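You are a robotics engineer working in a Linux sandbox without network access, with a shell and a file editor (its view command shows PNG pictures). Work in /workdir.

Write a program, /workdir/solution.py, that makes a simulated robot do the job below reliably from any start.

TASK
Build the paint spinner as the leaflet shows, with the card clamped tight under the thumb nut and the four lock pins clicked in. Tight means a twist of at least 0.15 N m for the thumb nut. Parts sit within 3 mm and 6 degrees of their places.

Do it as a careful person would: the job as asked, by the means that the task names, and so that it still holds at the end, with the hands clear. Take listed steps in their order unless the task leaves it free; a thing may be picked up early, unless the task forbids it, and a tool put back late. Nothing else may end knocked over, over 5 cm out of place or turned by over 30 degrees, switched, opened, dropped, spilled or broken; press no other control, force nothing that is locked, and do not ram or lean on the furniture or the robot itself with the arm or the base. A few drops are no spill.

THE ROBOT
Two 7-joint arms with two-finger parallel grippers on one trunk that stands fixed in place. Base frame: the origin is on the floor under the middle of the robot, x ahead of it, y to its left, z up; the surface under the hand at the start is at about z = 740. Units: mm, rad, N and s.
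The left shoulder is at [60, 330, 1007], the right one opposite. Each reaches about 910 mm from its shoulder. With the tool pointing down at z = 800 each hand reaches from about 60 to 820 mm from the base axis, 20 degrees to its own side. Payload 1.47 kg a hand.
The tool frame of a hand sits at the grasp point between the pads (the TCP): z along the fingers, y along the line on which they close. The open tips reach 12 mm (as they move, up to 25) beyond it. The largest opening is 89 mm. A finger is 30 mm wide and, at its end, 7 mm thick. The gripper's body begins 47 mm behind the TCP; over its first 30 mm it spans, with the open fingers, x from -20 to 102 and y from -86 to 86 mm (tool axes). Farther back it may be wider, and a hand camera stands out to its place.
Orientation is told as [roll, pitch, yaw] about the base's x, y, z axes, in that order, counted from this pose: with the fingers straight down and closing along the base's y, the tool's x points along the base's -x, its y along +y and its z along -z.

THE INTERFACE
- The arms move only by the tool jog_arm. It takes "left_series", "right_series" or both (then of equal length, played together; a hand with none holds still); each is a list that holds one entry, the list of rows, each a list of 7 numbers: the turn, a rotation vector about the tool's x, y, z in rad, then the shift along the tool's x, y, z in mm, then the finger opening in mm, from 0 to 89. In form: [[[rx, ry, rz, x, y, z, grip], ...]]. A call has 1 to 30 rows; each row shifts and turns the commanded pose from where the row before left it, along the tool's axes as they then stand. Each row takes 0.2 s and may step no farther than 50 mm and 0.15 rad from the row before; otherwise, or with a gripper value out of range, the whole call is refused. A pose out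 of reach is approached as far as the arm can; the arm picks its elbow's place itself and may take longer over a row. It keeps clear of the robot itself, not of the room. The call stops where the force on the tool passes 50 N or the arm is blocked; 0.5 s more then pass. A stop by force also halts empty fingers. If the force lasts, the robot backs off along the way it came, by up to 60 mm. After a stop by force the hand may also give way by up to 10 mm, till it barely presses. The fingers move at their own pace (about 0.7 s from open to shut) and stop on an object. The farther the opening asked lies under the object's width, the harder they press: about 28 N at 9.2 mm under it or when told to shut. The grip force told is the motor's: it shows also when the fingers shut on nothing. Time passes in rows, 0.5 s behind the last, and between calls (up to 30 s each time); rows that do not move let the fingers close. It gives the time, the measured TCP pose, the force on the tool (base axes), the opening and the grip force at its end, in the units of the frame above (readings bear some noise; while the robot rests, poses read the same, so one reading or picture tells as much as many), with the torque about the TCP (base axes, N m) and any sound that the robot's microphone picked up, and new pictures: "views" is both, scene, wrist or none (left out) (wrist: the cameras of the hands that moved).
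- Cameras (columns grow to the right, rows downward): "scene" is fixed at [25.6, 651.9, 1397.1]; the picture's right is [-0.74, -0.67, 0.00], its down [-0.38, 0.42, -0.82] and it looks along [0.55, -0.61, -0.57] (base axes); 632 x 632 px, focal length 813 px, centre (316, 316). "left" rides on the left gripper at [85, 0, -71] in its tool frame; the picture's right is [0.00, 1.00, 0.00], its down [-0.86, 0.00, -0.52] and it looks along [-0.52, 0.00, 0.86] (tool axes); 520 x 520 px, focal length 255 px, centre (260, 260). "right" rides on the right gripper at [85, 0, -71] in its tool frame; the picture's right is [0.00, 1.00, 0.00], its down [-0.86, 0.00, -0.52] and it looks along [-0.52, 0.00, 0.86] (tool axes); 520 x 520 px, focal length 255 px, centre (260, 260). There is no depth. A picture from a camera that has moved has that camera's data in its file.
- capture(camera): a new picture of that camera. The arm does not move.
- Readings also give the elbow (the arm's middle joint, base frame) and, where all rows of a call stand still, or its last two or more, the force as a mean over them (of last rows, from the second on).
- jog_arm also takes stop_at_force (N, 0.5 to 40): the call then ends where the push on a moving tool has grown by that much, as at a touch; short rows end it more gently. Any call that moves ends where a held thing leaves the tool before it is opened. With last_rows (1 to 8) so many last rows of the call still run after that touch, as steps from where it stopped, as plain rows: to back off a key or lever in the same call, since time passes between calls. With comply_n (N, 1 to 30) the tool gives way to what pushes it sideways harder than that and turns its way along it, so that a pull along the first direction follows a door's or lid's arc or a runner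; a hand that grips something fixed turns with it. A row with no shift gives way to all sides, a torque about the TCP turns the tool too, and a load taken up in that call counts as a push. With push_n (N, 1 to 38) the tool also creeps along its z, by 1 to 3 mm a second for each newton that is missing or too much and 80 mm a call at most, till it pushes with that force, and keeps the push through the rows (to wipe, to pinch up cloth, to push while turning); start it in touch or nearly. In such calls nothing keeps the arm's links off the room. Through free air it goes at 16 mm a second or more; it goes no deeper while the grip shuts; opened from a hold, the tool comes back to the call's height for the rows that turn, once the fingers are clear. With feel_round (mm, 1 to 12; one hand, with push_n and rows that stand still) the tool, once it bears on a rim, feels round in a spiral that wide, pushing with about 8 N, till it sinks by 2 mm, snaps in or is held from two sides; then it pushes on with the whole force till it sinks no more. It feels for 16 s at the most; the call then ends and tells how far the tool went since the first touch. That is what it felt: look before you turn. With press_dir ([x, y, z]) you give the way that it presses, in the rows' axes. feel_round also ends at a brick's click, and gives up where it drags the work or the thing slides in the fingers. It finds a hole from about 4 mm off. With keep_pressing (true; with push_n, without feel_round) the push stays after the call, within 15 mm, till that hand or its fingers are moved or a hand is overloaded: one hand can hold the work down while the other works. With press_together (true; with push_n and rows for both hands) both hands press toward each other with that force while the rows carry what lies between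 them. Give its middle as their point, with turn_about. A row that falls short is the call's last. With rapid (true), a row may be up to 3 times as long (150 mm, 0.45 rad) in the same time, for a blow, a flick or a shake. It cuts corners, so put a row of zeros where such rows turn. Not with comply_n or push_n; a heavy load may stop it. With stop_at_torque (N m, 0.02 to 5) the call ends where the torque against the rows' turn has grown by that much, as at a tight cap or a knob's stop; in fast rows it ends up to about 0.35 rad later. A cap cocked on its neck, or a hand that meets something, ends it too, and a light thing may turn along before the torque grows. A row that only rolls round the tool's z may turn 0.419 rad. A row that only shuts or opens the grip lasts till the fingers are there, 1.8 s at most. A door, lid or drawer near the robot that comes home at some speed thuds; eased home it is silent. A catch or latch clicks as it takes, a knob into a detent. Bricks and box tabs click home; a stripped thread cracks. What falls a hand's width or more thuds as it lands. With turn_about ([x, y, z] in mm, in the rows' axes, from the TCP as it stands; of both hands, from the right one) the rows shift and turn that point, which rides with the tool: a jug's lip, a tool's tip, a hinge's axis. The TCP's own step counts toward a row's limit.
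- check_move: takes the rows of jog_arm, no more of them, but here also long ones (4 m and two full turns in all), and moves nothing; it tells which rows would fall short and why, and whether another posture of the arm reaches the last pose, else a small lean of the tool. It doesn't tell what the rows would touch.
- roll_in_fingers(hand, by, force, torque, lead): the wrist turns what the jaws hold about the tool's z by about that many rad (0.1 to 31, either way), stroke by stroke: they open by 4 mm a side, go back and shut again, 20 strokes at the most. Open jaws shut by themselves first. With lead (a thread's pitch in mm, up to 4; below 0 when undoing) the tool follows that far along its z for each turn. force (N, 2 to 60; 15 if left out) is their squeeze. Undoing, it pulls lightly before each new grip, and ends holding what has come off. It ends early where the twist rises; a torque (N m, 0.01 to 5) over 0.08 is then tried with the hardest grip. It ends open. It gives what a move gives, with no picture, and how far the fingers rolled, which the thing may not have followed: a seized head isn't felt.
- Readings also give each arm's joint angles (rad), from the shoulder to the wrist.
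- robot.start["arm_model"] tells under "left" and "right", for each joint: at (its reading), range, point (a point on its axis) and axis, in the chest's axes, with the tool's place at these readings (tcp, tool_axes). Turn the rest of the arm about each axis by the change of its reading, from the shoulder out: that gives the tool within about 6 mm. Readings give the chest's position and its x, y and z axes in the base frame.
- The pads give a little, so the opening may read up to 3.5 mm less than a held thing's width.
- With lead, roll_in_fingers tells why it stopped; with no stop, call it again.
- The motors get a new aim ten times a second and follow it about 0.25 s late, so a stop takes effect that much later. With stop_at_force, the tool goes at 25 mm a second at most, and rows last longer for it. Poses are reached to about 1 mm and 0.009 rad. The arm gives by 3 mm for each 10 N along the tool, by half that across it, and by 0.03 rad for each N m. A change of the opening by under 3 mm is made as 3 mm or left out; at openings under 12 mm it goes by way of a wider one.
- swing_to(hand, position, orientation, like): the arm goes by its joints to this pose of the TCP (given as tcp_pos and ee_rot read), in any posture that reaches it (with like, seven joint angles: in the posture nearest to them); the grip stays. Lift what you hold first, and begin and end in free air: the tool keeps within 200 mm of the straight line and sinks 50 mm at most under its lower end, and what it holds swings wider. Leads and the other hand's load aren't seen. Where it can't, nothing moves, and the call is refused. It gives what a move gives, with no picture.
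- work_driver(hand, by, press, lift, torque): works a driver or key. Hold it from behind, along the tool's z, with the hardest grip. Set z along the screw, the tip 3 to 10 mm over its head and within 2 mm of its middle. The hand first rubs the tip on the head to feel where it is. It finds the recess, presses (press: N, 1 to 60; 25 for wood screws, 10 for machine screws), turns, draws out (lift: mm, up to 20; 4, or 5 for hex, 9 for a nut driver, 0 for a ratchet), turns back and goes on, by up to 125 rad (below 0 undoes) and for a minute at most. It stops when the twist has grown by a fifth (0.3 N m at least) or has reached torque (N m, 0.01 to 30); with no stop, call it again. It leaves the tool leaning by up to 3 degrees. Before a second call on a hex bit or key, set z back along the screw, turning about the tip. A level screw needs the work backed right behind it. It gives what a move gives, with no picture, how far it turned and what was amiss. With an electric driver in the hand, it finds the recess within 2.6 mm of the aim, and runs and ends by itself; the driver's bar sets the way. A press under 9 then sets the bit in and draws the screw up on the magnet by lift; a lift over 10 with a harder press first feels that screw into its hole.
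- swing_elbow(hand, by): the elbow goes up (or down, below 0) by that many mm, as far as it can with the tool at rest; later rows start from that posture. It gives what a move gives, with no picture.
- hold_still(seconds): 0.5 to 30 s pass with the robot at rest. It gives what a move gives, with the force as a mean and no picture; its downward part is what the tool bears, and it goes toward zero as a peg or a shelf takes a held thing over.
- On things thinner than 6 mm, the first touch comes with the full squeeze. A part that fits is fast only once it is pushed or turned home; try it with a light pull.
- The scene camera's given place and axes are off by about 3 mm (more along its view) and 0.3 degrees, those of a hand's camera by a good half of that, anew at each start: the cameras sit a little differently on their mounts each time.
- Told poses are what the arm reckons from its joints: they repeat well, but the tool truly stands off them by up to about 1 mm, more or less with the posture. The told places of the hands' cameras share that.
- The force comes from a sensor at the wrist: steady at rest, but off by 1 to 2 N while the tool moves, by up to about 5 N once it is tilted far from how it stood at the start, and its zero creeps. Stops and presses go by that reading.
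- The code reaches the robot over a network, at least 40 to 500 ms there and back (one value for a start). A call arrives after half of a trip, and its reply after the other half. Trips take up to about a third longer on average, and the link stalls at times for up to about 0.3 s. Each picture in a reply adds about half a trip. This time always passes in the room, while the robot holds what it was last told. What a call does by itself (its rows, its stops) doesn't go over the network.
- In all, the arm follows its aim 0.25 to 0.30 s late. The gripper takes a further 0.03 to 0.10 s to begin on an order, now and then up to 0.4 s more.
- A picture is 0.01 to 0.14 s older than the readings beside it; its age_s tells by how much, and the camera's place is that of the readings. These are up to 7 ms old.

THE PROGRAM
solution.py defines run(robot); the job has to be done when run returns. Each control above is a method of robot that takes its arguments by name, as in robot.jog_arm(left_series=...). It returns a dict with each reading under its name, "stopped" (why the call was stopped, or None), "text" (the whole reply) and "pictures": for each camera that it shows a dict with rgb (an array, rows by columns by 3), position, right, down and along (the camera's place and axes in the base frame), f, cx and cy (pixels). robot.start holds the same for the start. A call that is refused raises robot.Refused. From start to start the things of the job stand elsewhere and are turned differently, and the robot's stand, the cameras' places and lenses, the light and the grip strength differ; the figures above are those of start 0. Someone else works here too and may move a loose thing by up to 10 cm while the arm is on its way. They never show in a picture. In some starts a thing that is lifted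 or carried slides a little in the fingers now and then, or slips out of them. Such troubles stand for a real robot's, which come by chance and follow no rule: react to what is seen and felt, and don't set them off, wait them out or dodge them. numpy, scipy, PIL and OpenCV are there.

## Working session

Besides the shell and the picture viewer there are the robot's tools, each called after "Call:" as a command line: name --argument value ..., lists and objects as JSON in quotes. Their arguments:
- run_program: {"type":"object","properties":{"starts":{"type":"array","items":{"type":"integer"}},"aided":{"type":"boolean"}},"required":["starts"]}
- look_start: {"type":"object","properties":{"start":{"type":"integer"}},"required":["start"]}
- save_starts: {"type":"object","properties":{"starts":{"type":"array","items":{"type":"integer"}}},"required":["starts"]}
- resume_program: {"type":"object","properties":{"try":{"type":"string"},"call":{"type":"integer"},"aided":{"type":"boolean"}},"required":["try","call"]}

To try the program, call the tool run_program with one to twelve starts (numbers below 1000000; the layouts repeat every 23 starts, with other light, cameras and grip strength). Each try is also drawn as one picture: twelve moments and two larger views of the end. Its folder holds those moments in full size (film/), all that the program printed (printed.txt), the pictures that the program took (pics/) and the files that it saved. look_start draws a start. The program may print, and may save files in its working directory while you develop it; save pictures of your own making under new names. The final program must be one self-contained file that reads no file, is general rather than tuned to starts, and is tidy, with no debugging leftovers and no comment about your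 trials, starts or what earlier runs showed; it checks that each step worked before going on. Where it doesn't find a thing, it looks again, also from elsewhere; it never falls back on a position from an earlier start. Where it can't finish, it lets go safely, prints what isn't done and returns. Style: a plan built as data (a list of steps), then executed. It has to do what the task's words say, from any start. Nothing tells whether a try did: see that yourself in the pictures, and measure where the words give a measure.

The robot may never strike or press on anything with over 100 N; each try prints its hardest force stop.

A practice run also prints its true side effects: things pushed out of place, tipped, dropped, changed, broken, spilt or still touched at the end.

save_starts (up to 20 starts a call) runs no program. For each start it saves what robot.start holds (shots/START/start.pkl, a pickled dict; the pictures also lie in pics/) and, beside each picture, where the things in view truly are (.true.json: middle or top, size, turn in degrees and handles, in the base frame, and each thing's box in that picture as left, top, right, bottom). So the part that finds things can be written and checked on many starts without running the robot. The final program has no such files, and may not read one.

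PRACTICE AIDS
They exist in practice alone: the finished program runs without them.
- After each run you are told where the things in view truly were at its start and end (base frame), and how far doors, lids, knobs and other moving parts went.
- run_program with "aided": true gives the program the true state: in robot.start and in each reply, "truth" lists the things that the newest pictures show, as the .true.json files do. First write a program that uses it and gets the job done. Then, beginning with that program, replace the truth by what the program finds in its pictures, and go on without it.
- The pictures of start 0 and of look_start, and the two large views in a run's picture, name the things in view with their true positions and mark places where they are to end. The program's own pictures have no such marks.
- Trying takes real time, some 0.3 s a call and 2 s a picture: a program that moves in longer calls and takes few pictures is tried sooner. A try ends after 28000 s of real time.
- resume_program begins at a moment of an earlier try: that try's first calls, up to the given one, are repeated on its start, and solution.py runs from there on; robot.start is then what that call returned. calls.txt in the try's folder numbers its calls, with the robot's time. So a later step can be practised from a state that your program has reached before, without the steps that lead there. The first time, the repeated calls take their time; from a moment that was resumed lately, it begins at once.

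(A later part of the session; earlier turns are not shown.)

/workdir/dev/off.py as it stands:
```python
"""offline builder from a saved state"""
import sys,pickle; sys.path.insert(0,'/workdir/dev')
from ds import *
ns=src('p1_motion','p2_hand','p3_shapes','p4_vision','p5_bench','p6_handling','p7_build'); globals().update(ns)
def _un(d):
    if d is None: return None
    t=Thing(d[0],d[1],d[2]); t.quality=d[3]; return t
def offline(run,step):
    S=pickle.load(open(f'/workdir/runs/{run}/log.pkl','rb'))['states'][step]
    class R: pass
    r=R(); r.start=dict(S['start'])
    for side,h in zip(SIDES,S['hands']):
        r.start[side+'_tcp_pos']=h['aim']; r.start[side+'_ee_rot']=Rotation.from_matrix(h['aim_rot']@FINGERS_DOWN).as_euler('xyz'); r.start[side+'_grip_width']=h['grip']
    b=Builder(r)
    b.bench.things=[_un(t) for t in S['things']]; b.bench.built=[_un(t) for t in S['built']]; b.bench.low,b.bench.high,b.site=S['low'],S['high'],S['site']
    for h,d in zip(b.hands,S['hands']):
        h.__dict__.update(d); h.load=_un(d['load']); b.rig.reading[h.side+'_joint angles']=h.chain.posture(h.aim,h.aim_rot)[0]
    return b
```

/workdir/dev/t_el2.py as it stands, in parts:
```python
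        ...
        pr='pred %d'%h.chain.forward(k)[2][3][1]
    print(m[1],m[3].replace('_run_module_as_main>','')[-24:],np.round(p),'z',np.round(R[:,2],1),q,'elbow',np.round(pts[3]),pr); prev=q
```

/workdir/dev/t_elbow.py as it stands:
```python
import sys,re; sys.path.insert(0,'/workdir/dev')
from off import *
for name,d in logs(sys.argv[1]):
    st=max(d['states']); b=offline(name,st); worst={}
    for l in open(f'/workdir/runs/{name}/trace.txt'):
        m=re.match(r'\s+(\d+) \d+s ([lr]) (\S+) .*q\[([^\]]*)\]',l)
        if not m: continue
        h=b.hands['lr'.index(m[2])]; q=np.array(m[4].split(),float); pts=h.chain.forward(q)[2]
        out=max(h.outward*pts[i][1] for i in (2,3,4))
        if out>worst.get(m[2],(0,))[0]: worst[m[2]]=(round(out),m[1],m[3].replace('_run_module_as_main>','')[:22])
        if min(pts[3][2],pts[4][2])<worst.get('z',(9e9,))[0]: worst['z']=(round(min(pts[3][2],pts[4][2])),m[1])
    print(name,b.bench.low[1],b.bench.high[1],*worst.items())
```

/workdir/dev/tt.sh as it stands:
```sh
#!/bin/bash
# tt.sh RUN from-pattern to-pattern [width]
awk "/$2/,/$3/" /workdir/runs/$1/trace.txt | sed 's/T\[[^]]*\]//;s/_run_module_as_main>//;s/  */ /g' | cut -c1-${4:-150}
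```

Call:
run_program --starts '[12,7,16,17,18,19,20,21]' --aided true

```text
start 12: the program ran to its end; ended at 1273 s after 720 calls; force stops 0; side effects: none; picture: runs/035_start12/film.png
truly, at the start (base frame, mm): spinner base middle [559.0, -119.0, 768.0], turned 175.0 degrees; drip tub middle [663.0, 151.0, 755.0], turned -19.0 degrees; thrust bearing middle [544.0, 123.0, 745.0], turned 160.0 degrees; spinner platter middle [395.0, 229.0, 757.0], turned 42.0 degrees; spin card middle [401.0, -283.0, 759.0], turned -79.0 degrees; splash collar middle [617.0, -288.0, 759.0], turned -94.0 degrees; thumb nut middle [509.0, -391.0, 747.0], turned -72.0 degrees; lock pin middle [399.0, -113.0, 747.0], turned -33.0 degrees; lock pin middle [513.0, 214.0, 747.0], turned 170.0 degrees; lock pin middle [518.0, 77.0, 747.0], turned 74.0 degrees; lock pin middle [690.0, -85.0, 747.0], turned -131.0 degrees; card rest middle [401.0, -283.0, 749.0], turned -79.0 degrees; platter rest middle [455.0, 75.0, 749.0], turned -90.0 degrees; pin holder middle [455.0, -100.0, 748.0], turned -90.0 degrees
truly, at the end (base frame, mm): spinner base middle [586.0, -18.0, 768.0], turned 180.0 degrees; drip tub middle [586.0, -18.0, 777.0], turned 1.0 degrees; spinner platter middle [587.0, -18.0, 801.0], turned -2.0 degrees; spin card middle [588.0, -17.0, 802.0], turned -123.0 degrees; splash collar middle [586.0, -18.0, 806.0], turned -89.0 degrees; thumb nut middle [587.0, -18.0, 810.0], turned -76.0 degrees; lock pin middle [528.0, 39.0, 797.0], turned 14.0 degrees; lock pin middle [643.0, 40.0, 797.0], turned -39.0 degrees; lock pin middle [644.0, -74.0, 797.0], turned 30.0 degrees; lock pin middle [530.0, -76.0, 797.0], turned -10.0 degrees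; pin holder middle [455.0, -100.0, 748.0], turned -90.0 degrees; platter rest middle [455.0, 75.0, 749.0], turned -90.0 degrees; card rest middle [401.0, -286.0, 749.0], turned -81.0 degrees
[720] The paint spinner is built.
calls 720 time 1273.0

start 7: the program ran to its end; ended at 1037 s after 713 calls; force stops 0; side effects: none; picture: runs/035_start7/film.png
truly, at the start (base frame, mm): spinner base middle [602.0, 65.0, 768.0], turned -91.0 degrees; drip tub middle [653.0, 231.0, 755.0], turned -14.0 degrees; thrust bearing middle [705.0, 466.0, 745.0], turned -11.0 degrees; spinner platter middle [487.0, 481.0, 757.0], turned -53.0 degrees; spin card middle [457.0, -68.0, 759.0], turned -88.0 degrees; splash collar middle [612.0, -118.0, 759.0], turned -84.0 degrees; thumb nut middle [376.0, -63.0, 747.0], turned 11.0 degrees; lock pin middle [520.0, 173.0, 747.0], turned 25.0 degrees; lock pin middle [425.0, -268.0, 747.0], turned -21.0 degrees; lock pin middle [484.0, -220.0, 747.0], turned -46.0 degrees; lock pin middle [720.0, -18.0, 747.0], turned -54.0 degrees; card rest middle [457.0, -68.0, 749.0], turned -88.0 degrees; platter rest middle [455.0, 275.0, 749.0], turned -90.0 degrees; pin holder middle [455.0, 100.0, 748.0], turned -90.0 degrees
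truly, at the end (base frame, mm): spinner base middle [554.0, 50.0, 768.0], turned -91.0 degrees; drip tub middle [554.0, 49.0, 777.0], turned 0.0 degrees; spinner platter middle [555.0, 49.0, 801.0], turned -134.0 degrees; spin card middle [554.0, 48.0, 802.0], turned -136.0 degrees; splash collar middle [554.0, 49.0, 806.0], turned -90.0 degrees; thumb nut middle [555.0, 49.0, 810.0], turned -12.0 degrees; lock pin middle [497.0, 106.0, 797.0], turned -152.0 degrees; lock pin middle [611.0, 107.0, 797.0], turned -45.0 degrees; lock pin middle [612.0, -8.0, 797.0], turned 46.0 degrees; lock pin middle [497.0, -8.0, 797.0], turned -77.0 degrees; pin holder middle [455.0, 100.0, 748.0], turned -90.0 degrees; card rest middle [456.0, -70.0, 749.0], turned -90.0 degrees; platter rest middle [455.0, 275.0, 749.0], turned -90.0 degrees
[526] near left lug: the pin is not where it was
[713] The paint spinner is built.
calls 713 time 1037.4

start 16: the program ran to its end; ended at 1129 s after 673 calls; force stops 0; side effects: none; picture: runs/035_start16/film.png
truly, at the start (base frame, mm): spinner base middle [691.0, 154.0, 768.0], turned -97.0 degrees; drip tub middle [771.0, 402.0, 755.0], turned -68.0 degrees; thrust bearing middle [601.0, 512.0, 745.0], turned 148.0 degrees; spinner platter middle [510.0, 282.0, 765.0], turned -96.0 degrees; spin card middle [490.0, -67.0, 759.0], turned -79.0 degrees; splash collar middle [686.0, -32.0, 759.0], turned 125.0 degrees; thumb nut middle [517.0, -217.0, 747.0], turned 60.0 degrees; lock pin middle [576.0, 173.0, 747.0], turned -84.0 degrees; lock pin middle [436.0, 119.0, 747.0], turned 45.0 degrees; lock pin middle [515.0, 446.0, 747.0], turned 131.0 degrees; lock pin middle [604.0, -247.0, 747.0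], turned -57.0 degrees; platter rest middle [508.0, 256.0, 749.0], turned -126.0 degrees; card rest middle [490.0, -67.0, 749.0], turned -79.0 degrees; pin holder middle [505.0, 100.0, 748.0], turned -90.0 degrees
truly, at the end (base frame, mm): spinner base middle [590.0, 50.0, 768.0], turned -90.0 degrees; drip tub middle [590.0, 50.0, 777.0], turned -91.0 degrees; spinner platter middle [590.0, 50.0, 801.0], turned -142.0 degrees; spin card middle [590.0, 50.0, 802.0], turned -75.0 degrees; splash collar middle [590.0, 50.0, 806.0], turned 179.0 degrees; thumb nut middle [590.0, 50.0, 810.0], turned 41.0 degrees; lock pin middle [531.0, -6.0, 797.0], turned -18.0 degrees; lock pin middle [534.0, 108.0, 797.0], turned 2.0 degrees; lock pin middle [646.0, -9.0, 797.0], turned 44.0 degrees; lock pin middle [649.0, 106.0, 797.0], turned -32.0 degrees; pin holder middle [505.0, 100.0, 748.0], turned -90.0 degrees; card rest middle [489.0, -70.0, 749.0], turned -80.0 degrees; platter rest middle [508.0, 256.0, 749.0], turned -126.0 degrees
[673] The paint spinner is built.
calls 673 time 1128.8

start 17: the program ran to its end; ended at 52 s after 30 calls; force stops 0; side effects: none; picture: runs/035_start17/film.png
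truly, at the start (base frame, mm): spinner base middle [716.0, 47.0, 768.0], turned -19.0 degrees; drip tub middle [730.0, 346.0, 755.0], turned -2.0 degrees; thrust bearing middle [609.0, 458.0, 745.0], turned 162.0 degrees; spinner platter middle [565.0, 337.0, 757.0], turned 81.0 degrees; spin card middle [551.0, -66.0, 759.0], turned -101.0 degrees; splash collar middle [834.0, -149.0, 759.0], turned -156.0 degrees; thumb nut middle [670.0, -189.0, 747.0], turned -177.0 degrees; lock pin middle [657.0, 162.0, 747.0], turned -175.0 degrees; lock pin middle [594.0, -229.0, 747.0], turned -23.0 degrees; lock pin middle [653.0, 241.0, 747.0], turned 94.0 degrees; lock pin middle [575.0, 207.0, 747.0], turned 42.0 degrees; pin holder middle [555.0, 100.0, 748.0], turned -90.0 degrees; platter rest middle [555.0, 275.0, 749.0], turned -90.0 degrees; card rest middle [551.0, -66.0, 749.0], turned -101.0 degrees
truly, at the end (base frame, mm): spinner base middle [716.0, 47.0, 768.0], turned -19.0 degrees; drip tub middle [730.0, 346.0, 755.0], turned -2.0 degrees; thrust bearing middle [609.0, 458.0, 745.0], turned 162.0 degrees; spinner platter middle [565.0, 337.0, 757.0], turned 81.0 degrees; spin card middle [551.0, -66.0, 759.0], turned -101.0 degrees; splash collar middle [834.0, -149.0, 759.0], turned -156.0 degrees; thumb nut middle [670.0, -189.0, 747.0], turned -177.0 degrees; lock pin middle [657.0, 162.0, 747.0], turned -175.0 degrees; lock pin middle [594.0, -229.0, 747.0], turned -23.0 degrees; lock pin middle [653.0, 241.0, 747.0], turned 94.0 degrees; lock pin middle [575.0, 207.0, 747.0], turned 42.0 degrees; pin holder middle [555.0, 100.0, 748.0], turned -90.0 degrees; card rest middle [551.0, -66.0, 749.0], turned -101.0 degrees; platter rest middle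 [555.0, 275.0, 749.0], turned -90.0 degrees
[26] choose a place to build: there is no room to build
[26] choose a place to build: there is no room to build
[26] choose a place to build: there is no room to build
[26] choose a place to build: there is no room to build
[26] choose a place to build: there is no room to build
[30] Not done: choose a place to build; stand the base there; drip tub on the boss; bearing on the spindl
calls 30 time 51.6

start 18: the program ran to its end; ended at 1093 s after 674 calls; force stops 0; side effects: none; picture: runs/035_start18/film.png
truly, at the start (base frame, mm): spinner base middle [760.0, 75.0, 768.0], turned 121.0 degrees; drip tub middle [707.0, 362.0, 755.0], turned 120.0 degrees; thrust bearing middle [500.0, 432.0, 745.0], turned -173.0 degrees; spinner platter middle [531.0, 334.0, 757.0], turned -156.0 degrees; spin card middle [555.0, -125.0, 759.0], turned -90.0 degrees; splash collar middle [758.0, -175.0, 759.0], turned 180.0 degrees; thumb nut middle [463.0, -177.0, 747.0], turned -38.0 degrees; lock pin middle [595.0, -218.0, 747.0], turned -163.0 degrees; lock pin middle [471.0, -74.0, 747.0], turned -34.0 degrees; lock pin middle [699.0, -43.0, 747.0], turned -154.0 degrees; lock pin middle [615.0, 36.0, 747.0], turned 166.0 degrees; card rest middle [555.0, -125.0, 749.0], turned -90.0 degrees; platter rest middle [555.0, 225.0, 749.0], turned -90.0 degrees; pin holder middle [555.0, 50.0, 748.0], turned -90.0 degrees
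truly, at the end (base frame, mm): spinner base middle [641.0, -1.0, 768.0], turned 90.0 degrees; drip tub middle [641.0, -1.0, 777.0], turned 89.0 degrees; spinner platter middle [641.0, -1.0, 801.0], turned 146.0 degrees; spin card middle [641.0, -1.0, 802.0], turned -102.0 degrees; splash collar middle [641.0, -1.0, 806.0], turned 180.0 degrees; thumb nut middle [641.0, -1.0, 810.0], turned -56.0 degrees; lock pin middle [584.0, 57.0, 798.0], turned 34.0 degrees; lock pin middle [583.0, -58.0, 797.0], turned -33.0 degrees; lock pin middle [699.0, 56.0, 797.0], turned -56.0 degrees; lock pin middle [698.0, -59.0, 797.0], turned 29.0 degrees; card rest middle [554.0, -128.0, 749.0], turned -92.0 degrees; platter rest middle [555.0, 225.0, 749.0], turned -90.0 degrees; pin holder middle [555.0, 50.0, 748.0], turned -90.0 degrees
[674] The paint spinner is built.
calls 674 time 1093.0

start 19: the program ran to its end; ended at 53 s after 30 calls; force stops 0; side effects: none; picture: runs/035_start19/film.png
truly, at the start (base frame, mm): spinner base middle [733.0, 91.0, 768.0], turned 103.0 degrees; drip tub middle [766.0, 319.0, 755.0], turned -54.0 degrees; thrust bearing middle [863.0, 130.0, 745.0], turned 129.0 degrees; spinner platter middle [571.0, 192.0, 758.0], turned 2.0 degrees; spin card middle [692.0, -110.0, 759.0], turned -93.0 degrees; splash collar middle [845.0, -158.0, 759.0], turned -103.0 degrees; thumb nut middle [582.0, -319.0, 747.0], turned 100.0 degrees; lock pin middle [557.0, 301.0, 747.0], turned 49.0 degrees; lock pin middle [593.0, -94.0, 747.0], turned -121.0 degrees; lock pin middle [701.0, -292.0, 747.0], turned -13.0 degrees; lock pin middle [550.0, -218.0, 747.0], turned 167.0 degrees
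truly, at the end (base frame, mm): spinner base middle [733.0, 91.0, 768.0], turned 103.0 degrees; drip tub middle [766.0, 319.0, 755.0], turned -54.0 degrees; thrust bearing middle [863.0, 130.0, 745.0], turned 129.0 degrees; spinner platter middle [571.0, 192.0, 758.0], turned 2.0 degrees; spin card middle [692.0, -110.0, 759.0], turned -93.0 degrees; splash collar middle [845.0, -158.0, 759.0], turned -103.0 degrees; thumb nut middle [582.0, -319.0, 747.0], turned 100.0 degrees; lock pin middle [557.0, 301.0, 747.0], turned 49.0 degrees; lock pin middle [593.0, -94.0, 747.0], turned -121.0 degrees; lock pin middle [701.0, -292.0, 747.0], turned -13.0 degrees; lock pin middle [550.0, -218.0, 747.0], turned 167.0 degrees; platter rest middle [605.0, 224.0, 749.0], turned -87.0 degrees; pin holder middle [605.0, 50.0, 748.0], turned -90.0 degrees; card rest middle [692.0, -110.0, 749.0], turned -93.0 degrees
[26] choose a place to build: there is no room to build
[26] choose a place to build: there is no room to build
[26] choose a place to build: there is no room to build
[26] choose a place to build: there is no room to build
[26] choose a place to build: there is no room to build
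[30] Not done: choose a place to build; stand the base there; drip tub on the boss; bearing on the spindl
calls 30 time 53.4

start 20: the program ran to its end; ended at 1307 s after 942 calls; force stops 0; side effects: none; picture: runs/035_start20/film.png
truly, at the start (base frame, mm): spinner base middle [704.0, 15.0, 768.0], turned 105.0 degrees; drip tub middle [690.0, 347.0, 755.0], turned -84.0 degrees; thrust bearing middle [489.0, 37.0, 745.0], turned -167.0 degrees; spinner platter middle [506.0, 154.0, 757.0], turned 68.0 degrees; spin card middle [601.0, -161.0, 759.0], turned -98.0 degrees; splash collar middle [771.0, -277.0, 759.0], turned 35.0 degrees; thumb nut middle [737.0, -131.0, 747.0], turned 1.0 degrees; lock pin middle [474.0, 261.0, 747.0], turned 172.0 degrees; lock pin middle [548.0, -317.0, 747.0], turned 6.0 degrees; lock pin middle [802.0, -103.0, 747.0], turned -141.0 degrees; lock pin middle [482.0, -246.0, 747.0], turned 29.0 degrees; platter rest middle [557.0, 176.0, 749.0], turned -90.0 degrees; pin holder middle [555.0, 0.0, 748.0], turned -90.0 degrees; card rest middle [601.0, -161.0, 749.0], turned -98.0 degrees
truly, at the end (base frame, mm): spinner base middle [640.0, -3.0, 768.0], turned 89.0 degrees; drip tub middle [640.0, -3.0, 777.0], turned -91.0 degrees; spinner platter middle [640.0, -3.0, 801.0], turned 29.0 degrees; spin card middle [640.0, -4.0, 802.0], turned -132.0 degrees; splash collar middle [640.0, -3.0, 806.0], turned 89.0 degrees; thumb nut middle [640.0, -3.0, 810.0], turned -58.0 degrees; lock pin middle [697.0, -61.0, 797.0], turned 47.0 degrees; lock pin middle [584.0, 55.0, 797.0], turned 32.0 degrees; lock pin middle [582.0, -60.0, 797.0], turned -42.0 degrees; lock pin middle [698.0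, 53.0, 797.0], turned -46.0 degrees; platter rest middle [557.0, 176.0, 749.0], turned -90.0 degrees; card rest middle [600.0, -164.0, 749.0], turned -97.0 degrees; pin holder middle [555.0, 0.0, 748.0], turned -90.0 degrees
[399] tighten the thumb nut: the nut is not tight
[543] tighten the thumb nut: the nut is not tight
[942] The paint spinner is built.
calls 942 time 1307.1

start 21: the program ran to its end; ended at 242 s after 150 calls; force stops 0; side effects: none; picture: runs/035_start21/film.png
truly, at the start (base frame, mm): spinner base middle [611.0, -34.0, 768.0], turned -67.0 degrees; drip tub middle [647.0, 173.0, 755.0], turned 169.0 degrees; thrust bearing middle [600.0, 335.0, 745.0], turned -98.0 degrees; spinner platter middle [434.0, 236.0, 757.0], turned 98.0 degrees; spin card middle [455.0, -211.0, 759.0], turned -115.0 degrees; splash collar middle [651.0, -329.0, 759.0], turned -17.0 degrees; thumb nut middle [375.0, -320.0, 747.0], turned 13.0 degrees; lock pin middle [358.0, -120.0, 747.0], turned 83.0 degrees; lock pin middle [422.0, 58.0, 747.0], turned 54.0 degrees; lock pin middle [412.0, -434.0, 747.0], turned -28.0 degrees; lock pin middle [468.0, -306.0, 747.0], turned -26.0 degrees; platter rest middle [455.0, 125.0, 749.0], turned -90.0 degrees; card rest middle [455.0, -211.0, 749.0], turned -115.0 degrees; pin holder middle [455.0, -50.0, 748.0], turned -90.0 degrees
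truly, at the end (base frame, mm): spinner base middle [541.0, 1.0, 768.0], turned -89.0 degrees; drip tub middle [541.0, 1.0, 777.0], turned -179.0 degrees; spinner platter middle [541.0, 1.0, 801.0], turned 84.0 degrees; spin card middle [455.0, -211.0, 759.0], turned -115.0 degrees; splash collar middle [651.0, -329.0, 759.0], turned -17.0 degrees; thumb nut middle [375.0, -320.0, 747.0], turned 13.0 degrees; lock pin middle [358.0, -120.0, 747.0], turned 83.0 degrees; lock pin middle [422.0, 58.0, 747.0], turned 54.0 degrees; lock pin middle [412.0, -434.0, 747.0], turned -28.0 degrees; lock pin middle [468.0, -306.0, 747.0], turned -26.0 degrees; card rest middle [455.0, -211.0, 749.0], turned -115.0 degrees; pin holder middle [455.0, -50.0, 748.0], turned -90.0 degrees; platter rest middle [455.0, 125.0, 749.0], turned -90.0 degrees
[138] card on the stud: jog_arm was refused: row 1 steps farther than a row can; nothing moved
[139] card on the stud: jog_arm was refused: row 1 steps farther than a row can; nothing moved
[140] card on the stud: jog_arm was refused: row 1 steps farther than a row can; nothing moved
[141] card on the stud: jog_arm was refused: row 1 steps farther than a row can; nothing moved
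[142] card on the stud: jog_arm was refused: row 1 steps farther than a row can; nothing moved
[143] jog_arm was refused: row 1 steps farther than a row can; nothing moved
[143] Not done: card on the stud; thumb nut on the stud; tighten the thumb nut; splash collar on the tub; 
calls 143 time 241.2
```

```bash
cd /workdir; dev/tt.sh 035_start21 'STEP 6' 'end 6' 190 | head -24; grep -h "thing\|site" runs/035_start17/trace.txt runs/035_start19/trace.txt | cut -c1-130; python3 dev/t_elbow.py '035*'; grep -c leant runs/035*/trace.txt
```

```text
== STEP 6 put the card on the stud (call 128)
 129 212s l park>travel>follow p[499.3 420.6 960.4] w21.2 F[0.1 0.1 0.5] q[ 0.1 -0.1 -0.3 2.1 -0. 1.1 -0.2] 
 130 215s r take_card>travel>follow p[ 399.5 -211.4 857.7] w0.0 F[0. 0.2 0.2] q[ 0.6 -0.2 -0.3 2.6 -0.1 0.7 0.4] 
 look #24 call 132 right q[ 0.62 -0.2 -0.29 2.59 -0.08 0.75 0.39]
 fit measure card p[ 455.09 -210.74 758. ] moved [0.5 0.07 0. ] turned 0.0 tilt 0.0 q0.94 err [ 0.1 0.3 -0.4] tilt0
 fit measure card p[ 455.09 -210.74 758. ] moved [-0.09 0.07 0. ] turned 0.0 tilt 0.0 q0.94 err [ 0.1 0.3 -0.4] tilt0
 133 220s r travel>swing_over>follow p[ 399.6 -211.3 950.3] w20.0 F[-0.1 0.3 0.1] q[ 0.6 -0.4 -0.3 2.4 -0.1 1.1 0.4] 
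 134 223s r take_card>travel>follow p[ 393.2 -218.7 894. ] w20.0 F[-0.3 0. 0.5] q[ 0.6 -0.6 -0.3 2.9 -0.4 0.5 -0. ] 
 135 224s r take_card>travel>follow p[ 391.5 -220.7 875.4] w20.0 F[-0.8 0.4 0.5] q[ 0.5 -0.5 -0.3 3. -0.7 0.2 -0.1] 
 136 226s r take_card>travel>follow p[ 389.5 -223.4 857.2] w20.0 F[-0.8 -0.1 0.3] q[-0.1 -0.4 0.2 3.1 -0.9 -0.2 -0.1] 
 137 228s r take_card>travel>follow p[ 387. -226. 838.] w20.0 F[-0.9 0.2 0.7] q[ 1.4 -0.2 -0.9 3.2 0.5 -0.7 -1.4] right hand out of reach, approached as far as the arm can: row 3 (row 3: the
 138 231s r travel>swing_over>follow p[ 386.2 -225.7 838.3] w20.0 F[-1. -0.1 0.8] q[ 1.4 -0.2 -0.9 3.2 0.5 -0.7 -1.4] right hand out of reach, approached as far as the arm can: row 4 (row 4:
!! put the card on the stud: jog_arm was refused: row 1 steps farther than a row can; nothing moved
 139 233s r take_card>travel>follow p[ 386.2 -225.7 838.3] w0.0 F[-0.8 0.1 0.6] q[ 1.4 -0.2 -0.8 3.2 0.5 -0.7 -1.4] right hand out of reach, approached as far as the arm can: row 4 (row 4: t
!! put the card on the stud: jog_arm was refused: row 1 steps farther than a row can; nothing moved
 140 235s r take_card>travel>follow p[ 386.2 -225.7 838.3] w0.0 F[-0.7 -0.1 0.7] q[ 1.4 -0.2 -0.8 3.2 0.5 -0.7 -1.4] right hand out of reach, approached as far as the arm can: row 4 (row 4: 
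!! put the card on the stud: jog_arm was refused: row 1 steps farther than a row can; nothing moved
 141 237s r take_card>travel>follow p[ 386.2 -225.7 838.3] w0.0 F[-0.9 0.1 0.6] q[ 1.4 -0.2 -0.8 3.2 0.5 -0.7 -1.4] right hand out of reach, approached as far as the arm can: row 4 (row 4: t
!! put the card on the stud: jog_arm was refused: row 1 steps farther than a row can; nothing moved
 142 239s r take_card>travel>follow p[ 386.2 -225.7 838.3] w0.0 F[-0.8 0. 0.8] q[ 1.4 -0.2 -0.8 3.2 0.5 -0.7 -1.4] right hand out of reach, approached as far as the arm can: row 4 (row 4: th
!! put the card on the stud: jog_arm was refused: row 1 steps farther than a row can; nothing moved
== end 6 ok=False call 142 t=239 real 25
   thing leaflet [943.56 214.49 740.  ] yaw 8 q0.51 
   thing tub [728.55 345.05 740.  ] yaw -2 q0.78  err [-1.5 -0.9  0. ] tilt0 dyaw -0.2
   thing collar [ 834.08 -149.66  740.  ] yaw 23 q0.73  err [ 0.1 -0.7  0.4] tilt0 dyaw -0.7
   thing base [714.26  44.94 740.  ] yaw 0 q0.97  err [-1.7 -2.1  0. ] tilt0
   thing card [550.69 -65.61 758.  ] yaw 0 q1.00  err [-0.3  0.4 -0.4] tilt0
   thing card rest [550.69 -65.61 740.  ] yaw 0 q0.00  err [-0.3  0.4  0. ] tilt0
   thing platter [563.46 336.19 740.  ] yaw 0 q1.00  err [-1.5 -0.8  0. ] tilt0
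   thing pin holder [553.81  98.38 740.  ] yaw -90 q0.88  err [-1.2 -1.6  0. ] tilt0 dyaw 0.0
   thing platter rest [553.13 274.37 740.  ] yaw 0 q0.56  err [-1.9 -0.6  0. ] tilt0
   thing nut [ 669.63 -190.23  740.  ] yaw 0 q0.95  err [-0.4 -1.2  0.2] tilt0
   thing pin [650.95 241.3  746.6 ] yaw 94 q0.92  err [-2.  -0.4 -0.4] tilt90 dyaw -0.3
   thing pin [573.62 206.78 746.6 ] yaw 42 q0.85  err [-1.9 -0.7 -0.4] tilt90 dyaw -0.3
   thing pin [655.25 161.06 746.6 ] yaw -174 q0.84  err [-1.1 -0.9 -0.4] tilt90 dyaw 0.7
   thing pin [ 594.28 -229.47  746.6 ] yaw -23 q0.79  err [-0.3 -0.2 -0.4] tilt90 dyaw 0.4
   thing bearing [607.51 457.6  740.  ] yaw 0 q0.99  err [-1.5 -0.4  0. ] tilt0
   site None
   thing leaflet [1013.39  159.7   740.  ] yaw 1 q0.53 
   thing tub [767.16 319.   740.  ] yaw 36 q0.82  err [1.2 0.  0. ] tilt0 dyaw -0.0
   thing collar [ 847.94 -158.03  740.  ] yaw -13 q0.75  err [ 2.9 -0.   0.4] tilt0 dyaw -0.0
   thing base [733.85  90.14 740.  ] yaw 0 q0.98  err [ 0.8 -0.9  0. ] tilt0
   thing card [ 693.05 -108.46  758.  ] yaw 0 q0.99  err [ 1.1  1.5 -0.4] tilt0
   thing card rest [ 693.05 -108.46  740.  ] yaw 0 q0.00  err [1.1 1.5 0. ] tilt0
   thing platter [572.82 192.49 741.43] yaw -0 q1.00  err [1.1 0.1 0.4] tilt5
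   thing pin holder [607.    49.17 740.  ] yaw -90 q0.97  err [ 2.  -0.8  0. ] tilt0 dyaw -0.1
   thing platter rest [607.16 223.72 740.  ] yaw 0 q0.28  err [ 2.2 -0.3  0. ] tilt0
   thing nut [ 583.51 -318.34  740.  ] yaw 0 q0.93  err [1.5 0.7 0.2] tilt0
   thing pin [ 704.38 -292.1   746.6 ] yaw -13 q0.87  err [ 2.7  0.  -0.4] tilt90 dyaw -0.0
   thing pin [595.1  -92.75 746.6 ] yaw -120 q0.87  err [ 2.4  1.8 -0.4] tilt90 dyaw 0.9
   thing pin [ 550.89 -216.52  746.6 ] yaw 165 q0.86  err [ 1.5  1.3 -0.4] tilt90 dyaw -2.0
   thing pin [558.93 301.62 746.6 ] yaw 48 q0.82  err [ 1.5  0.1 -0.4] tilt90 dyaw -0.9
   thing bearing [863.86 129.36 740.  ] yaw 0 q0.85  err [ 0.9 -0.6  0. ] tilt0
   site None
035_start7 -550.0 620.0 ('l', (449, '651', 'pass_pin>travel>follow')) ('z', (922, '208')) ('r', (434, '449', 'park>travel>follow'))
035_start12 -615.0 550.0 ('l', (409, '622', 'park>travel>follow')) ('z', (920, '173')) ('r', (571, '156', 'place_card>take_card'))
035_start16 -545.0 615.0 ('l', (468, '96', 'take>travel>follow')) ('z', (921, '164')) ('r', (446, '40', 'set_down>travel>follow'))
035_start17 -550.0 610.0 ('l', (407, '27', 'park>travel>follow')) ('z', (1194, '3')) ('r', (411, '28', 'park>travel>follow'))
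035_start18 -600.0 615.0 ('l', (460, '611', 'pass_pin>travel>follow')) ('z', (920, '246')) ('r', (433, '549', 'park>travel>follow'))
035_start19 -595.0 610.0 ('l', (407, '27', 'park>travel>follow')) ('z', (1220, '28')) ('r', (418, '28', 'park>travel>follow'))
035_start20 -610.0 610.0 ('l', (413, '844', 'park>travel>follow')) ('z', (922, '582')) ('r', (455, '156', 'place_card>take_card'))
035_start21 -610.0 600.0 ('l', (409, '27', 'park>travel>follow')) ('z', (968, '137')) ('r', (423, '134', 'take_card>travel>follo'))
runs/035_start12/trace.txt:0
runs/035_start16/trace.txt:0
runs/035_start17/trace.txt:0
runs/035_start18/trace.txt:0
runs/035_start19/trace.txt:0
runs/035_start20/trace.txt:0
runs/035_start21/trace.txt:0
runs/035_start7/trace.txt:0
```

```bash
cd /workdir; dev/tt.sh 035_start20 'STEP 8' 'end 8' 170 | grep -v "settle\|look #" | cut -c1-170 | awk 'NR<140' | grep "twist\|fit\|!!\|roll" | sed 's/q\[[^]]*\]//' | head -90
```

```text
 fit follow_spinner tub p[639.91 0.34 762. ] moved [-0.2 -0.12 0. ] turned 0.0 tilt 0.0 q0.55 err [-0.1 0.3 0. ] tilt0 dyaw 0.1
 fit watch_nut nut p[639.14 0.3 812.92] moved [ 0.06 0.1 -0.08] turned 0.0 tilt 0.0 q0.93 err [0.1 0.3 0.2] tilt0
 fit watch_nut nut p[639.21 0.38 813. ] moved [0.13 0.18 0. ] turned 0.0 tilt 0.0 q0.92 err [0.2 0.4 0.2] tilt0
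 215 306s r tighten_nut>run_down>roll p[638.9 0.9 872.9] w39.2 F[-0.2 0.8 -0.1]  
 222 318s r tighten_nut>run_down>roll p[639.1 1. 839.4] w32.5 F[0.2 1.1 0. ]  
 225 323s r tighten_nut>run_down>roll p[638.7 0.7 839.1] w39.9 F[0.1 0.3 0.1]  
 232 335s r tighten_nut>run_down>roll p[638.7 0.2 838.5] w31.5 F[0. 1. 0.2]  
 235 341s r tighten_nut>run_down>roll p[639.7 -0.3 838.1] w40.2 F[-0.2 0.3 0. ]  
 243 353s r tighten_nut>run_down>roll p[639.6 0.1 836.8] w31.8 F[ 1.1 3.2 -0.2]  
 246 359s r tighten_nut>run_down>roll p[639.5 0.1 836.8] w40.2 F[0.1 0.5 0. ]  
 250 367s r tighten_nut>run_down>roll p[639.7 0.8 835.5] w32.5 F[ 0.8 1.9 -0.1]  
 253 372s r tighten_nut>run_down>roll p[638.6 0.3 835. ] w39.9 F[-0.2 0.4 0. ]  
 261 385s r tighten_nut>run_down>roll p[639.4 0.2 834.4] w31.5 F[-0.5 1. -0.1]  
 264 390s r tighten_nut>run_down>roll p[639.1 -0.8 833.9] w39.9 F[-0.1 0.5 0. ]  
 272 402s r tighten_nut>run_down>roll p[639. 0.5 833.3] w31.5 F[-0.3 1.7 -0.3]  stopped in row 14 (right hand): the torque grew by the amo
 275 407s r tighten_nut>run_down>roll p[638.8 0.3 833.7] w39.5 F[-0.3 0.6 0.1]  
 276 410s r tighten_nut>pull_tight>roll p[639.2 0.3 833.3] w39.5 F[-0.3 0.7 -0.2]  
 twist [-0.15 0.01 -0.01] holder [ 1. -0.4 -1.1] [639.3 66.9 820.1]
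 284 421s r tighten_nut>pull_tight>roll p[640. 0.6 833. ] w32.5 F[-1.5 0. 3.8]  
 twist [-0.44 -0.07 -0.02] holder [0.4 0.8 8.5] [641.3 66.3 813.4]
 286 423s r tighten_nut>pull_tight>roll p[640. 0.6 833. ] w32.5 F[-1.6 0. 4.1]  
 twist [-0.39 -0.07 0.01] holder [0.8 0.6 8.2] [641.3 66.2 813.4]
 288 425s r tighten_nut>pull_tight>roll p[639.9 0.6 833. ] w32.5 F[ 0.3 -0.1 3.4]  
 twist [-0.48 -0.06 0. ] holder [0.8 0.8 9.1] [641.2 66.3 813.2]
 290 427s r tighten_nut>pull_tight>roll p[639.9 0.6 832.9] w32.5 F[-1.4 0. 3.6]  
 twist [-0.4 -0.04 0.01] holder [1. 0.7 9.1] [641.2 66.3 813.2]
 292 428s r tighten_nut>pull_tight>roll p[639.9 0.8 832.9] w32.5 F[-1.2 0.2 4.2]  
 twist [-0.43 0.04 0.01] holder [1. 0.7 8.6] [641.2 66.3 812.9]
 294 430s r tighten_nut>pull_tight>roll p[639.7 0.8 832.9] w32.5 F[-1.1 0.4 3.8]  
 twist [-0.46 0.06 0. ] holder [1. 0.8 8.6] [641.1 66.3 812.9]
 296 433s r tighten_nut>pull_tight>roll p[639.6 0.7 832.9] w32.5 F[-1.2 0. 4.1]  
 twist [-0.5 0.04 0. ] holder [0.8 0.8 8.7] [641.1 66.3 812.9]
 298 434s r tighten_nut>pull_tight>roll p[639.8 0.7 832.9] w32.5 F[-1. 0.5 3.9]  
 twist [-0.42 0.05 0. ] holder [0.9 0.8 8.5] [641.1 66.3 812.8]
 300 436s r tighten_nut>pull_tight>roll p[639.6 1. 833. ] w32.5 F[-0.9 0.3 4. ]  
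 twist [-0.39 0.04 0. ] holder [0.9 1. 8. ] [641.1 66.4 812.4]
 302 438s r tighten_nut>pull_tight>roll p[639.5 1. 833. ] w32.5 F[-0.3 0.3 3.6]  
 twist [-0.43 0.1 0. ] holder [0.7 0.9 7.9] [641. 66.5 812.3]
 304 440s r tighten_nut>pull_tight>roll p[639.4 1. 833. ] w32.5 F[-0.9 0.6 3.8]  
 twist [-0.4 0.13 -0.01] holder [0.6 0.9 7.8] [641. 66.5 812.2]
 306 442s r tighten_nut>pull_tight>roll p[639.3 1.3 833.4] w32.5 F[-0.6 0.7 3.8]  
 twist [-0.4 0.13 -0.03] holder [-0.6 2.3 8.5] [641.1 66.7 811.3]
 308 444s r tighten_nut>pull_tight>roll p[639.3 1.1 833.4] w32.5 F[-0.9 1.9 3.5]  
 twist [-0.36 0.14 -0.02] holder [-0.3 1.7 8.2] [641.1 66.5 811.3]
 316 452s r tighten_nut>pull_tight>roll p[639.6 -0.7 828.9] w39.9 F[-0.5 0.9 0.1]  
 twist [-0.18 -0.02 -0.01] holder [ 1.3 -0.3 -1.3] [637.7 67.5 815.2]
 326 464s r tighten_nut>pull_tight>roll p[639.7 0.9 833.1] w32.5 F[0.8 2.4 2.6]  
 twist [-0.45 -0.08 -0.01] holder [-0.7 3.1 11.6] [638.9 67.4 811.9]
 328 466s r tighten_nut>pull_tight>roll p[639.8 0.8 833.1] w32.5 F[-0.3 0.7 3.6]  
 twist [-0.51 -0.11 0.01] holder [-0.4 2.9 11.5] [639. 67.4 811.8]
 330 468s r tighten_nut>pull_tight>roll p[639.6 0.7 833. ] w32.5 F[0.1 1.4 3.2]  
 twist [-0.49 -0.09 0. ] holder [-0.7 2.7 11.5] [639. 67.3 811.9]
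 332 470s r tighten_nut>pull_tight>roll p[639.6 0.6 833. ] w32.5 F[-1.4 0.2 4. ]  
 twist [-0.5 -0.05 0. ] holder [-0.3 2.8 11.4] [639. 67.3 811.9]
 334 472s r tighten_nut>pull_tight>roll p[639.6 0.6 833. ] w32.5 F[-1.4 0.2 4.1]  
 twist [-0.5 -0.04 0. ] holder [-0.4 2.6 11.3] [639. 67.3 811.8]
 336 474s r tighten_nut>pull_tight>roll p[639.4 0.7 833. ] w32.5 F[-0.9 0.4 3.8]  
 twist [-0.47 0.03 0. ] holder [-0.7 2.7 11.1] [639. 67.3 811.7]
 338 476s r tighten_nut>pull_tight>roll p[639.4 0.7 833. ] w32.5 F[-1.2 0.1 3.7]  
 twist [-0.49 0.01 -0.04] holder [-1.2 2.4 11.4] [639. 67.4 811.5]
 340 478s r tighten_nut>pull_tight>roll p[639.2 0.7 832.8] w32.5 F[-1.1 1.2 3.6]  
 twist [-0.51 0.05 -0.01] holder [-0.9 2.3 11. ] [639.2 67.3 811.3]
 342 480s r tighten_nut>pull_tight>roll p[639.1 0.8 832.9] w32.5 F[0.6 2. 3.5]  
 twist [-0.46 0.06 -0.02] holder [-1. 2.3 10.7] [639.2 67.4 811.1]
 344 482s r tighten_nut>pull_tight>roll p[639. 1.2 832.9] w32.5 F[-1. 1.8 4.2]  
 twist [-0.47 0.14 -0.02] holder [-1.1 3.1 11.1] [639.2 67.5 810.6]
 346 484s r tighten_nut>pull_tight>roll p[638.7 1.2 833.2] w32.5 F[-0.8 2.1 3.6]  
 twist [-0.45 0.15 -0.04] holder [-1.3 3.2 11.3] [639.2 67.5 810.3]
 348 486s r tighten_nut>pull_tight>roll p[638.6 1.4 833.2] w32.5 F[-0.7 2.4 3.7]  
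 twist [-0.48 0.19 -0.06] holder [-1.3 3.2 11.2] [639.3 67.5 809.2]
 350 488s r tighten_nut>pull_tight>roll p[638.5 2. 833.3] w32.5 F[-1.3 2.3 3.6]  
 twist [-0.43 0.33 -0.07] holder [-1.3 3.4 11.8] [639.5 67.9 808.4]
 357 496s r tighten_nut>pull_tight>roll p[639.6 -0.9 829.9] w40.2 F[0.1 0.5 0.8]  
 twist [-0.14 0.03 -0.01] holder [ 1.1 -0.3 -0.8] [638.1 66.7 811.2]
 364 505s r tighten_nut>pull_tight>roll p[639.6 1.5 832.8] w32.9 F[0.8 2.9 2.8]  
 twist [-0.56 -0.15 0. ] holder [-1.2 3.8 15.2] [640.5 66.9 809.6]
 366 507s r tighten_nut>pull_tight>roll p[639.5 1.5 832.7] w32.9 F[0.3 3. 3. ]  
 twist [-0.54 -0.19 0.02] holder [-1. 3.5 15.2] [640.6 67.2 809.4]
 368 509s r tighten_nut>pull_tight>roll p[639.4 1.6 832.7] w32.9 F[0.4 2.7 3. ]  
 twist [-0.57 -0.12 0.01] holder [-0.9 3.5 14.9] [640.6 67.1 809.3]
 370 511s r tighten_nut>pull_tight>roll p[639.1 1.6 832.7] w32.9 F[0.4 2.7 3.4]  
 twist [-0.53 -0.06 0. ] holder [-1. 3.6 14.8] [640.5 67.1 809.2]
 372 513s r tighten_nut>pull_tight>roll p[639. 1.8 832.7] w32.9 F[-0.9 1.5 3.6]  
 twist [-0.55 -0.03 0.01] holder [-0.9 3.4 14.4] [640.5 67.1 809. ]
 374 515s r tighten_nut>pull_tight>roll p[638.8 1.9 832.7] w32.9 F[-0.1 2.7 2.9]  
```

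```bash
cd /workdir; awk '/STEP 8/,/end 8/' runs/035_start20/trace.txt | sed 's/_run_module_as_main>//;s/  */ /g;s/q\[[^]]*\]//' | cut -c1-175 > tmp/s.txt; sed -n '55,80p' tmp/s.txt; echo ...; grep -n "fit\|!!\|run_down>roll.*w3[123]" tmp/s.txt | sed -n '10,60p'
```

```text
 257 376s r tighten_nut>run_down>settle p[639.5 -0.3 835.4] w39.9 F[-0.1 0.3 -0.2] T[-0.05 -0.02 -0.01]  
 258 377s r run_down>grip_nut>set_grip p[639.5 -0.3 835.5] w31.8 F[-0.1 0.6 -0.1] T[-0.09 -0.04 -0.01]  
 259 379s l run_down>grip_nut>shift p[639.4 66.9 814.7] w0.0 F[ 1.1 -0.2 -0.4] T[-0.19 0.01 -0.1 ]  stopped in row 8 (left hand): F; 
 260 380s l tighten_nut>run_down>shift p[639.5 66.9 814.3] w0.0 F[0.2 0.3 1.9] T[-0.24 0.04 -0.12]  
 261 385s r tighten_nut>run_down>roll p[639.4 0.2 834.4] w31.5 F[-0.5 1. -0.1] T[-0.21 0. 0. ]  
 262 386s l tighten_nut>run_down p[639.3 67.3 818.9] w0.0 F[ 1.2 -0.3 -1.1] T[-0.12 0.02 -0.14]  
 263 387s r tighten_nut>run_down>set_grip p[639.5 -0. 834.4] w39.9 F[ 0. 0.7 -0.1] T[-0.11 0.01 -0.01]  
 264 390s r tighten_nut>run_down>roll p[639.1 -0.8 833.9] w39.9 F[-0.1 0.5 0. ] T[-0.07 -0.03 -0.01]  
 265 391s r tighten_nut>run_down>settle p[639.4 0.7 833.7] w39.9 F[-0.1 0.9 -0.1] T[-0.14 -0.01 0. ]  
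 266 392s r tighten_nut>run_down>settle p[639.6 0.4 835.3] w39.9 F[-0.3 0.6 -0.2] T[-0.1 -0.03 -0.01]  
 267 393s r tighten_nut>run_down>settle p[639.3 0.5 833.8] w39.9 F[-0.1 0.9 -0.2] T[-0.13 -0.01 -0.01]  
 268 394s r tighten_nut>run_down>settle p[639.4 0.4 834. ] w39.9 F[ 0.2 0.6 -0.2] T[-0.09 0.03 -0.01]  
 269 395s r run_down>grip_nut>set_grip p[639.3 0.3 834.1] w31.5 F[-0.1 0.5 0.1] T[-0.12 0.03 -0.01]  
 270 397s l run_down>grip_nut>shift p[639.3 67.2 814.6] w0.0 F[ 1.3 -0.4 -0.7] T[-0.18 0.02 -0.14]  stopped in row 7 (left hand): F; 
 271 398s l tighten_nut>run_down>shift p[639.4 67.2 814.2] w0.0 F[0.4 0.1 1.6] T[-0.23 0.05 -0.15]  
 272 402s r tighten_nut>run_down>roll p[639. 0.5 833.3] w31.5 F[-0.3 1.7 -0.3] T[-0.1 0.05 -0.02]  stopped in row 14 (right hand): the torque grew by the amount asked; the com
 273 403s l tighten_nut>run_down p[639. 66.9 819.6] w0.0 F[ 0.9 -0.4 -1.2] T[-0.15 0.01 -0.1 ]  
 274 404s r tighten_nut>run_down>set_grip p[639. 0.4 833.4] w39.5 F[ 0. 0.8 -0.2] T[-0.12 -0.01 -0.01]  
 275 407s r tighten_nut>run_down>roll p[638.8 0.3 833.7] w39.5 F[-0.3 0.6 0.1] T[-0.11 -0.04 0. ]  
 276 410s r tighten_nut>pull_tight>roll p[639.2 0.3 833.3] w39.5 F[-0.3 0.7 -0.2] T[-0.12 -0.04 0. ]  
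 277 410s r tighten_nut>pull_tight>settle p[639.2 0.2 833. ] w39.5 F[-0.1 0.8 -0.1] T[-0.13 -0.02 0. ]  
 278 411s r tighten_nut>pull_tight>settle p[639.5 0.6 833. ] w39.5 F[0.3 1.1 0. ] T[-0.17 0.04 -0.01]  
 twist [-0.15 0.01 -0.01] holder [ 1. -0.4 -1.1] [639.3 66.9 820.1]
 280 414s r pull_tight>grip_nut>set_grip p[639.4 0.5 833. ] w32.5 F[0.1 0.8 0.1] T[-0.16 0.01 -0.01]  
 281 416s l pull_tight>grip_nut>shift p[639.7 67.1 814.7] w0.0 F[ 1. -0.5 -0.5] T[-0.12 0.02 -0.09]  stopped in row 8 (left hand): F; 
 282 417s r tighten_nut>pull_tight>shift p[639.5 0.5 833. ] w32.5 F[-1.8 -0.3 4.3] T[-0.2 0.07 0. ]  
...
197: fit follow_spinner tub p[641.15 -1.89 762. ] moved [ 1.25 -2.24 0. ] turned 0.3 tilt 0.0 q0.70 err [ 1.2 -0.9 0. ] tilt0 dyaw -0.2
198: fit watch_nut nut p[640.69 -1.76 802.92] moved [ 0.23 0.09 -2.51] turned 0.0 tilt 0.0 q0.94 err [ 0.7 0.2 -0.8] tilt0
199: fit watch_nut nut p[640.54 -1.36 802.2 ] moved [0.08 0.49 0. ] turned 0.0 tilt 0.0 q0.86 err [ 0.5 0.6 -1.5] tilt0
200:!! tighten the thumb nut: the nut is not tight
205: fit follow_spinner tub p[640.88 -1.22 762. ] moved [-0.27 0.68 0. ] turned 0.1 tilt 0.0 q0.59 err [ 0.9 -0.2 0. ] tilt0 dyaw -0.1
206: fit watch_nut nut p[640.38 -1.17 802.68] moved [ 0.12 -0.48 0.48] turned 0.0 tilt 0.0 q0.82 err [ 0.4 0.8 -1.1] tilt0
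207: fit watch_nut nut p[640.15 -1.51 802.2 ] moved [-0.12 -0.82 0. ] turned 0.0 tilt 0.0 q0.90 err [ 0.2 0.5 -1.5] tilt0
216: 413 563s r tighten_nut>run_down>roll p[640.2 -1.2 828.9] w31.1 F[ 0.3 0.7 -0.3] T[-0.14 -0.01 0. ]  stopped in row 4 (right hand): the torque grew by the amount asked; the co
346: fit follow_spinner tub p[641.63 -2.89 762. ] moved [ 0.75 -1.67 0. ] turned 0.2 tilt 0.0 q0.71 err [0.6 0.1 0. ] tilt0 dyaw -0.3
347: fit watch_nut nut p[640.95 -3.13 802.63] moved [0.04 0.05 0.43] turned 0.0 tilt 0.0 q0.93 err [ 0.9 -0.1 -0.1] tilt0
348: fit watch_nut nut p[640.73 -2.93 802.2 ] moved [-0.17 0.24 0. ] turned 0.0 tilt 0.0 q0.94 err [ 0.7 0.1 -0.5] tilt0
349:!! tighten the thumb nut: the nut is not tight
354: fit follow_spinner tub p[641.26 -2.52 762. ] moved [-0.37 0.37 0. ] turned 0.0 tilt 0.0 q0.53 err [0.3 0.5 0. ] tilt0 dyaw -0.3
355: fit watch_nut nut p[640.44 -2.76 802.01] moved [ 0.08 -0.2 -0.19] turned 0.0 tilt 0.0 q0.90 err [ 0.4 0.2 -0.7] tilt0
356: fit watch_nut nut p[640.62 -2.9 802.2 ] moved [ 0.25 -0.34 0. ] turned 0.0 tilt 0.0 q0.94 err [ 0.6 0.1 -0.5] tilt0
364: 556 724s r tighten_nut>run_down>roll p[640.4 -2.7 829.7] w32.5 F[0.8 1.1 0.4] T[-0.11 0.04 -0.02]  stopped in row 2 (right hand): the torque grew by the amount asked; the com
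399: fit follow_spinner tub p[641.34 -2.69 762. ] moved [ 0.08 -0.17 0. ] turned 0.0 tilt 0.0 q0.60 err [0.3 0.3 0. ] tilt0 dyaw -0.3
400: fit watch_nut nut p[640.74 -3.14 802.54] moved [ 0.04 -0.07 0.34] turned 0.0 tilt 0.0 q0.88 err [ 0.7 -0.1 -0.2] tilt0
401: fit watch_nut nut p[640.59 -3.06 802.2 ] moved [-0.11 0.01 0. ] turned 0.0 tilt 0.0 q0.88 err [ 0.6 -0.1 -0.5] tilt0
```

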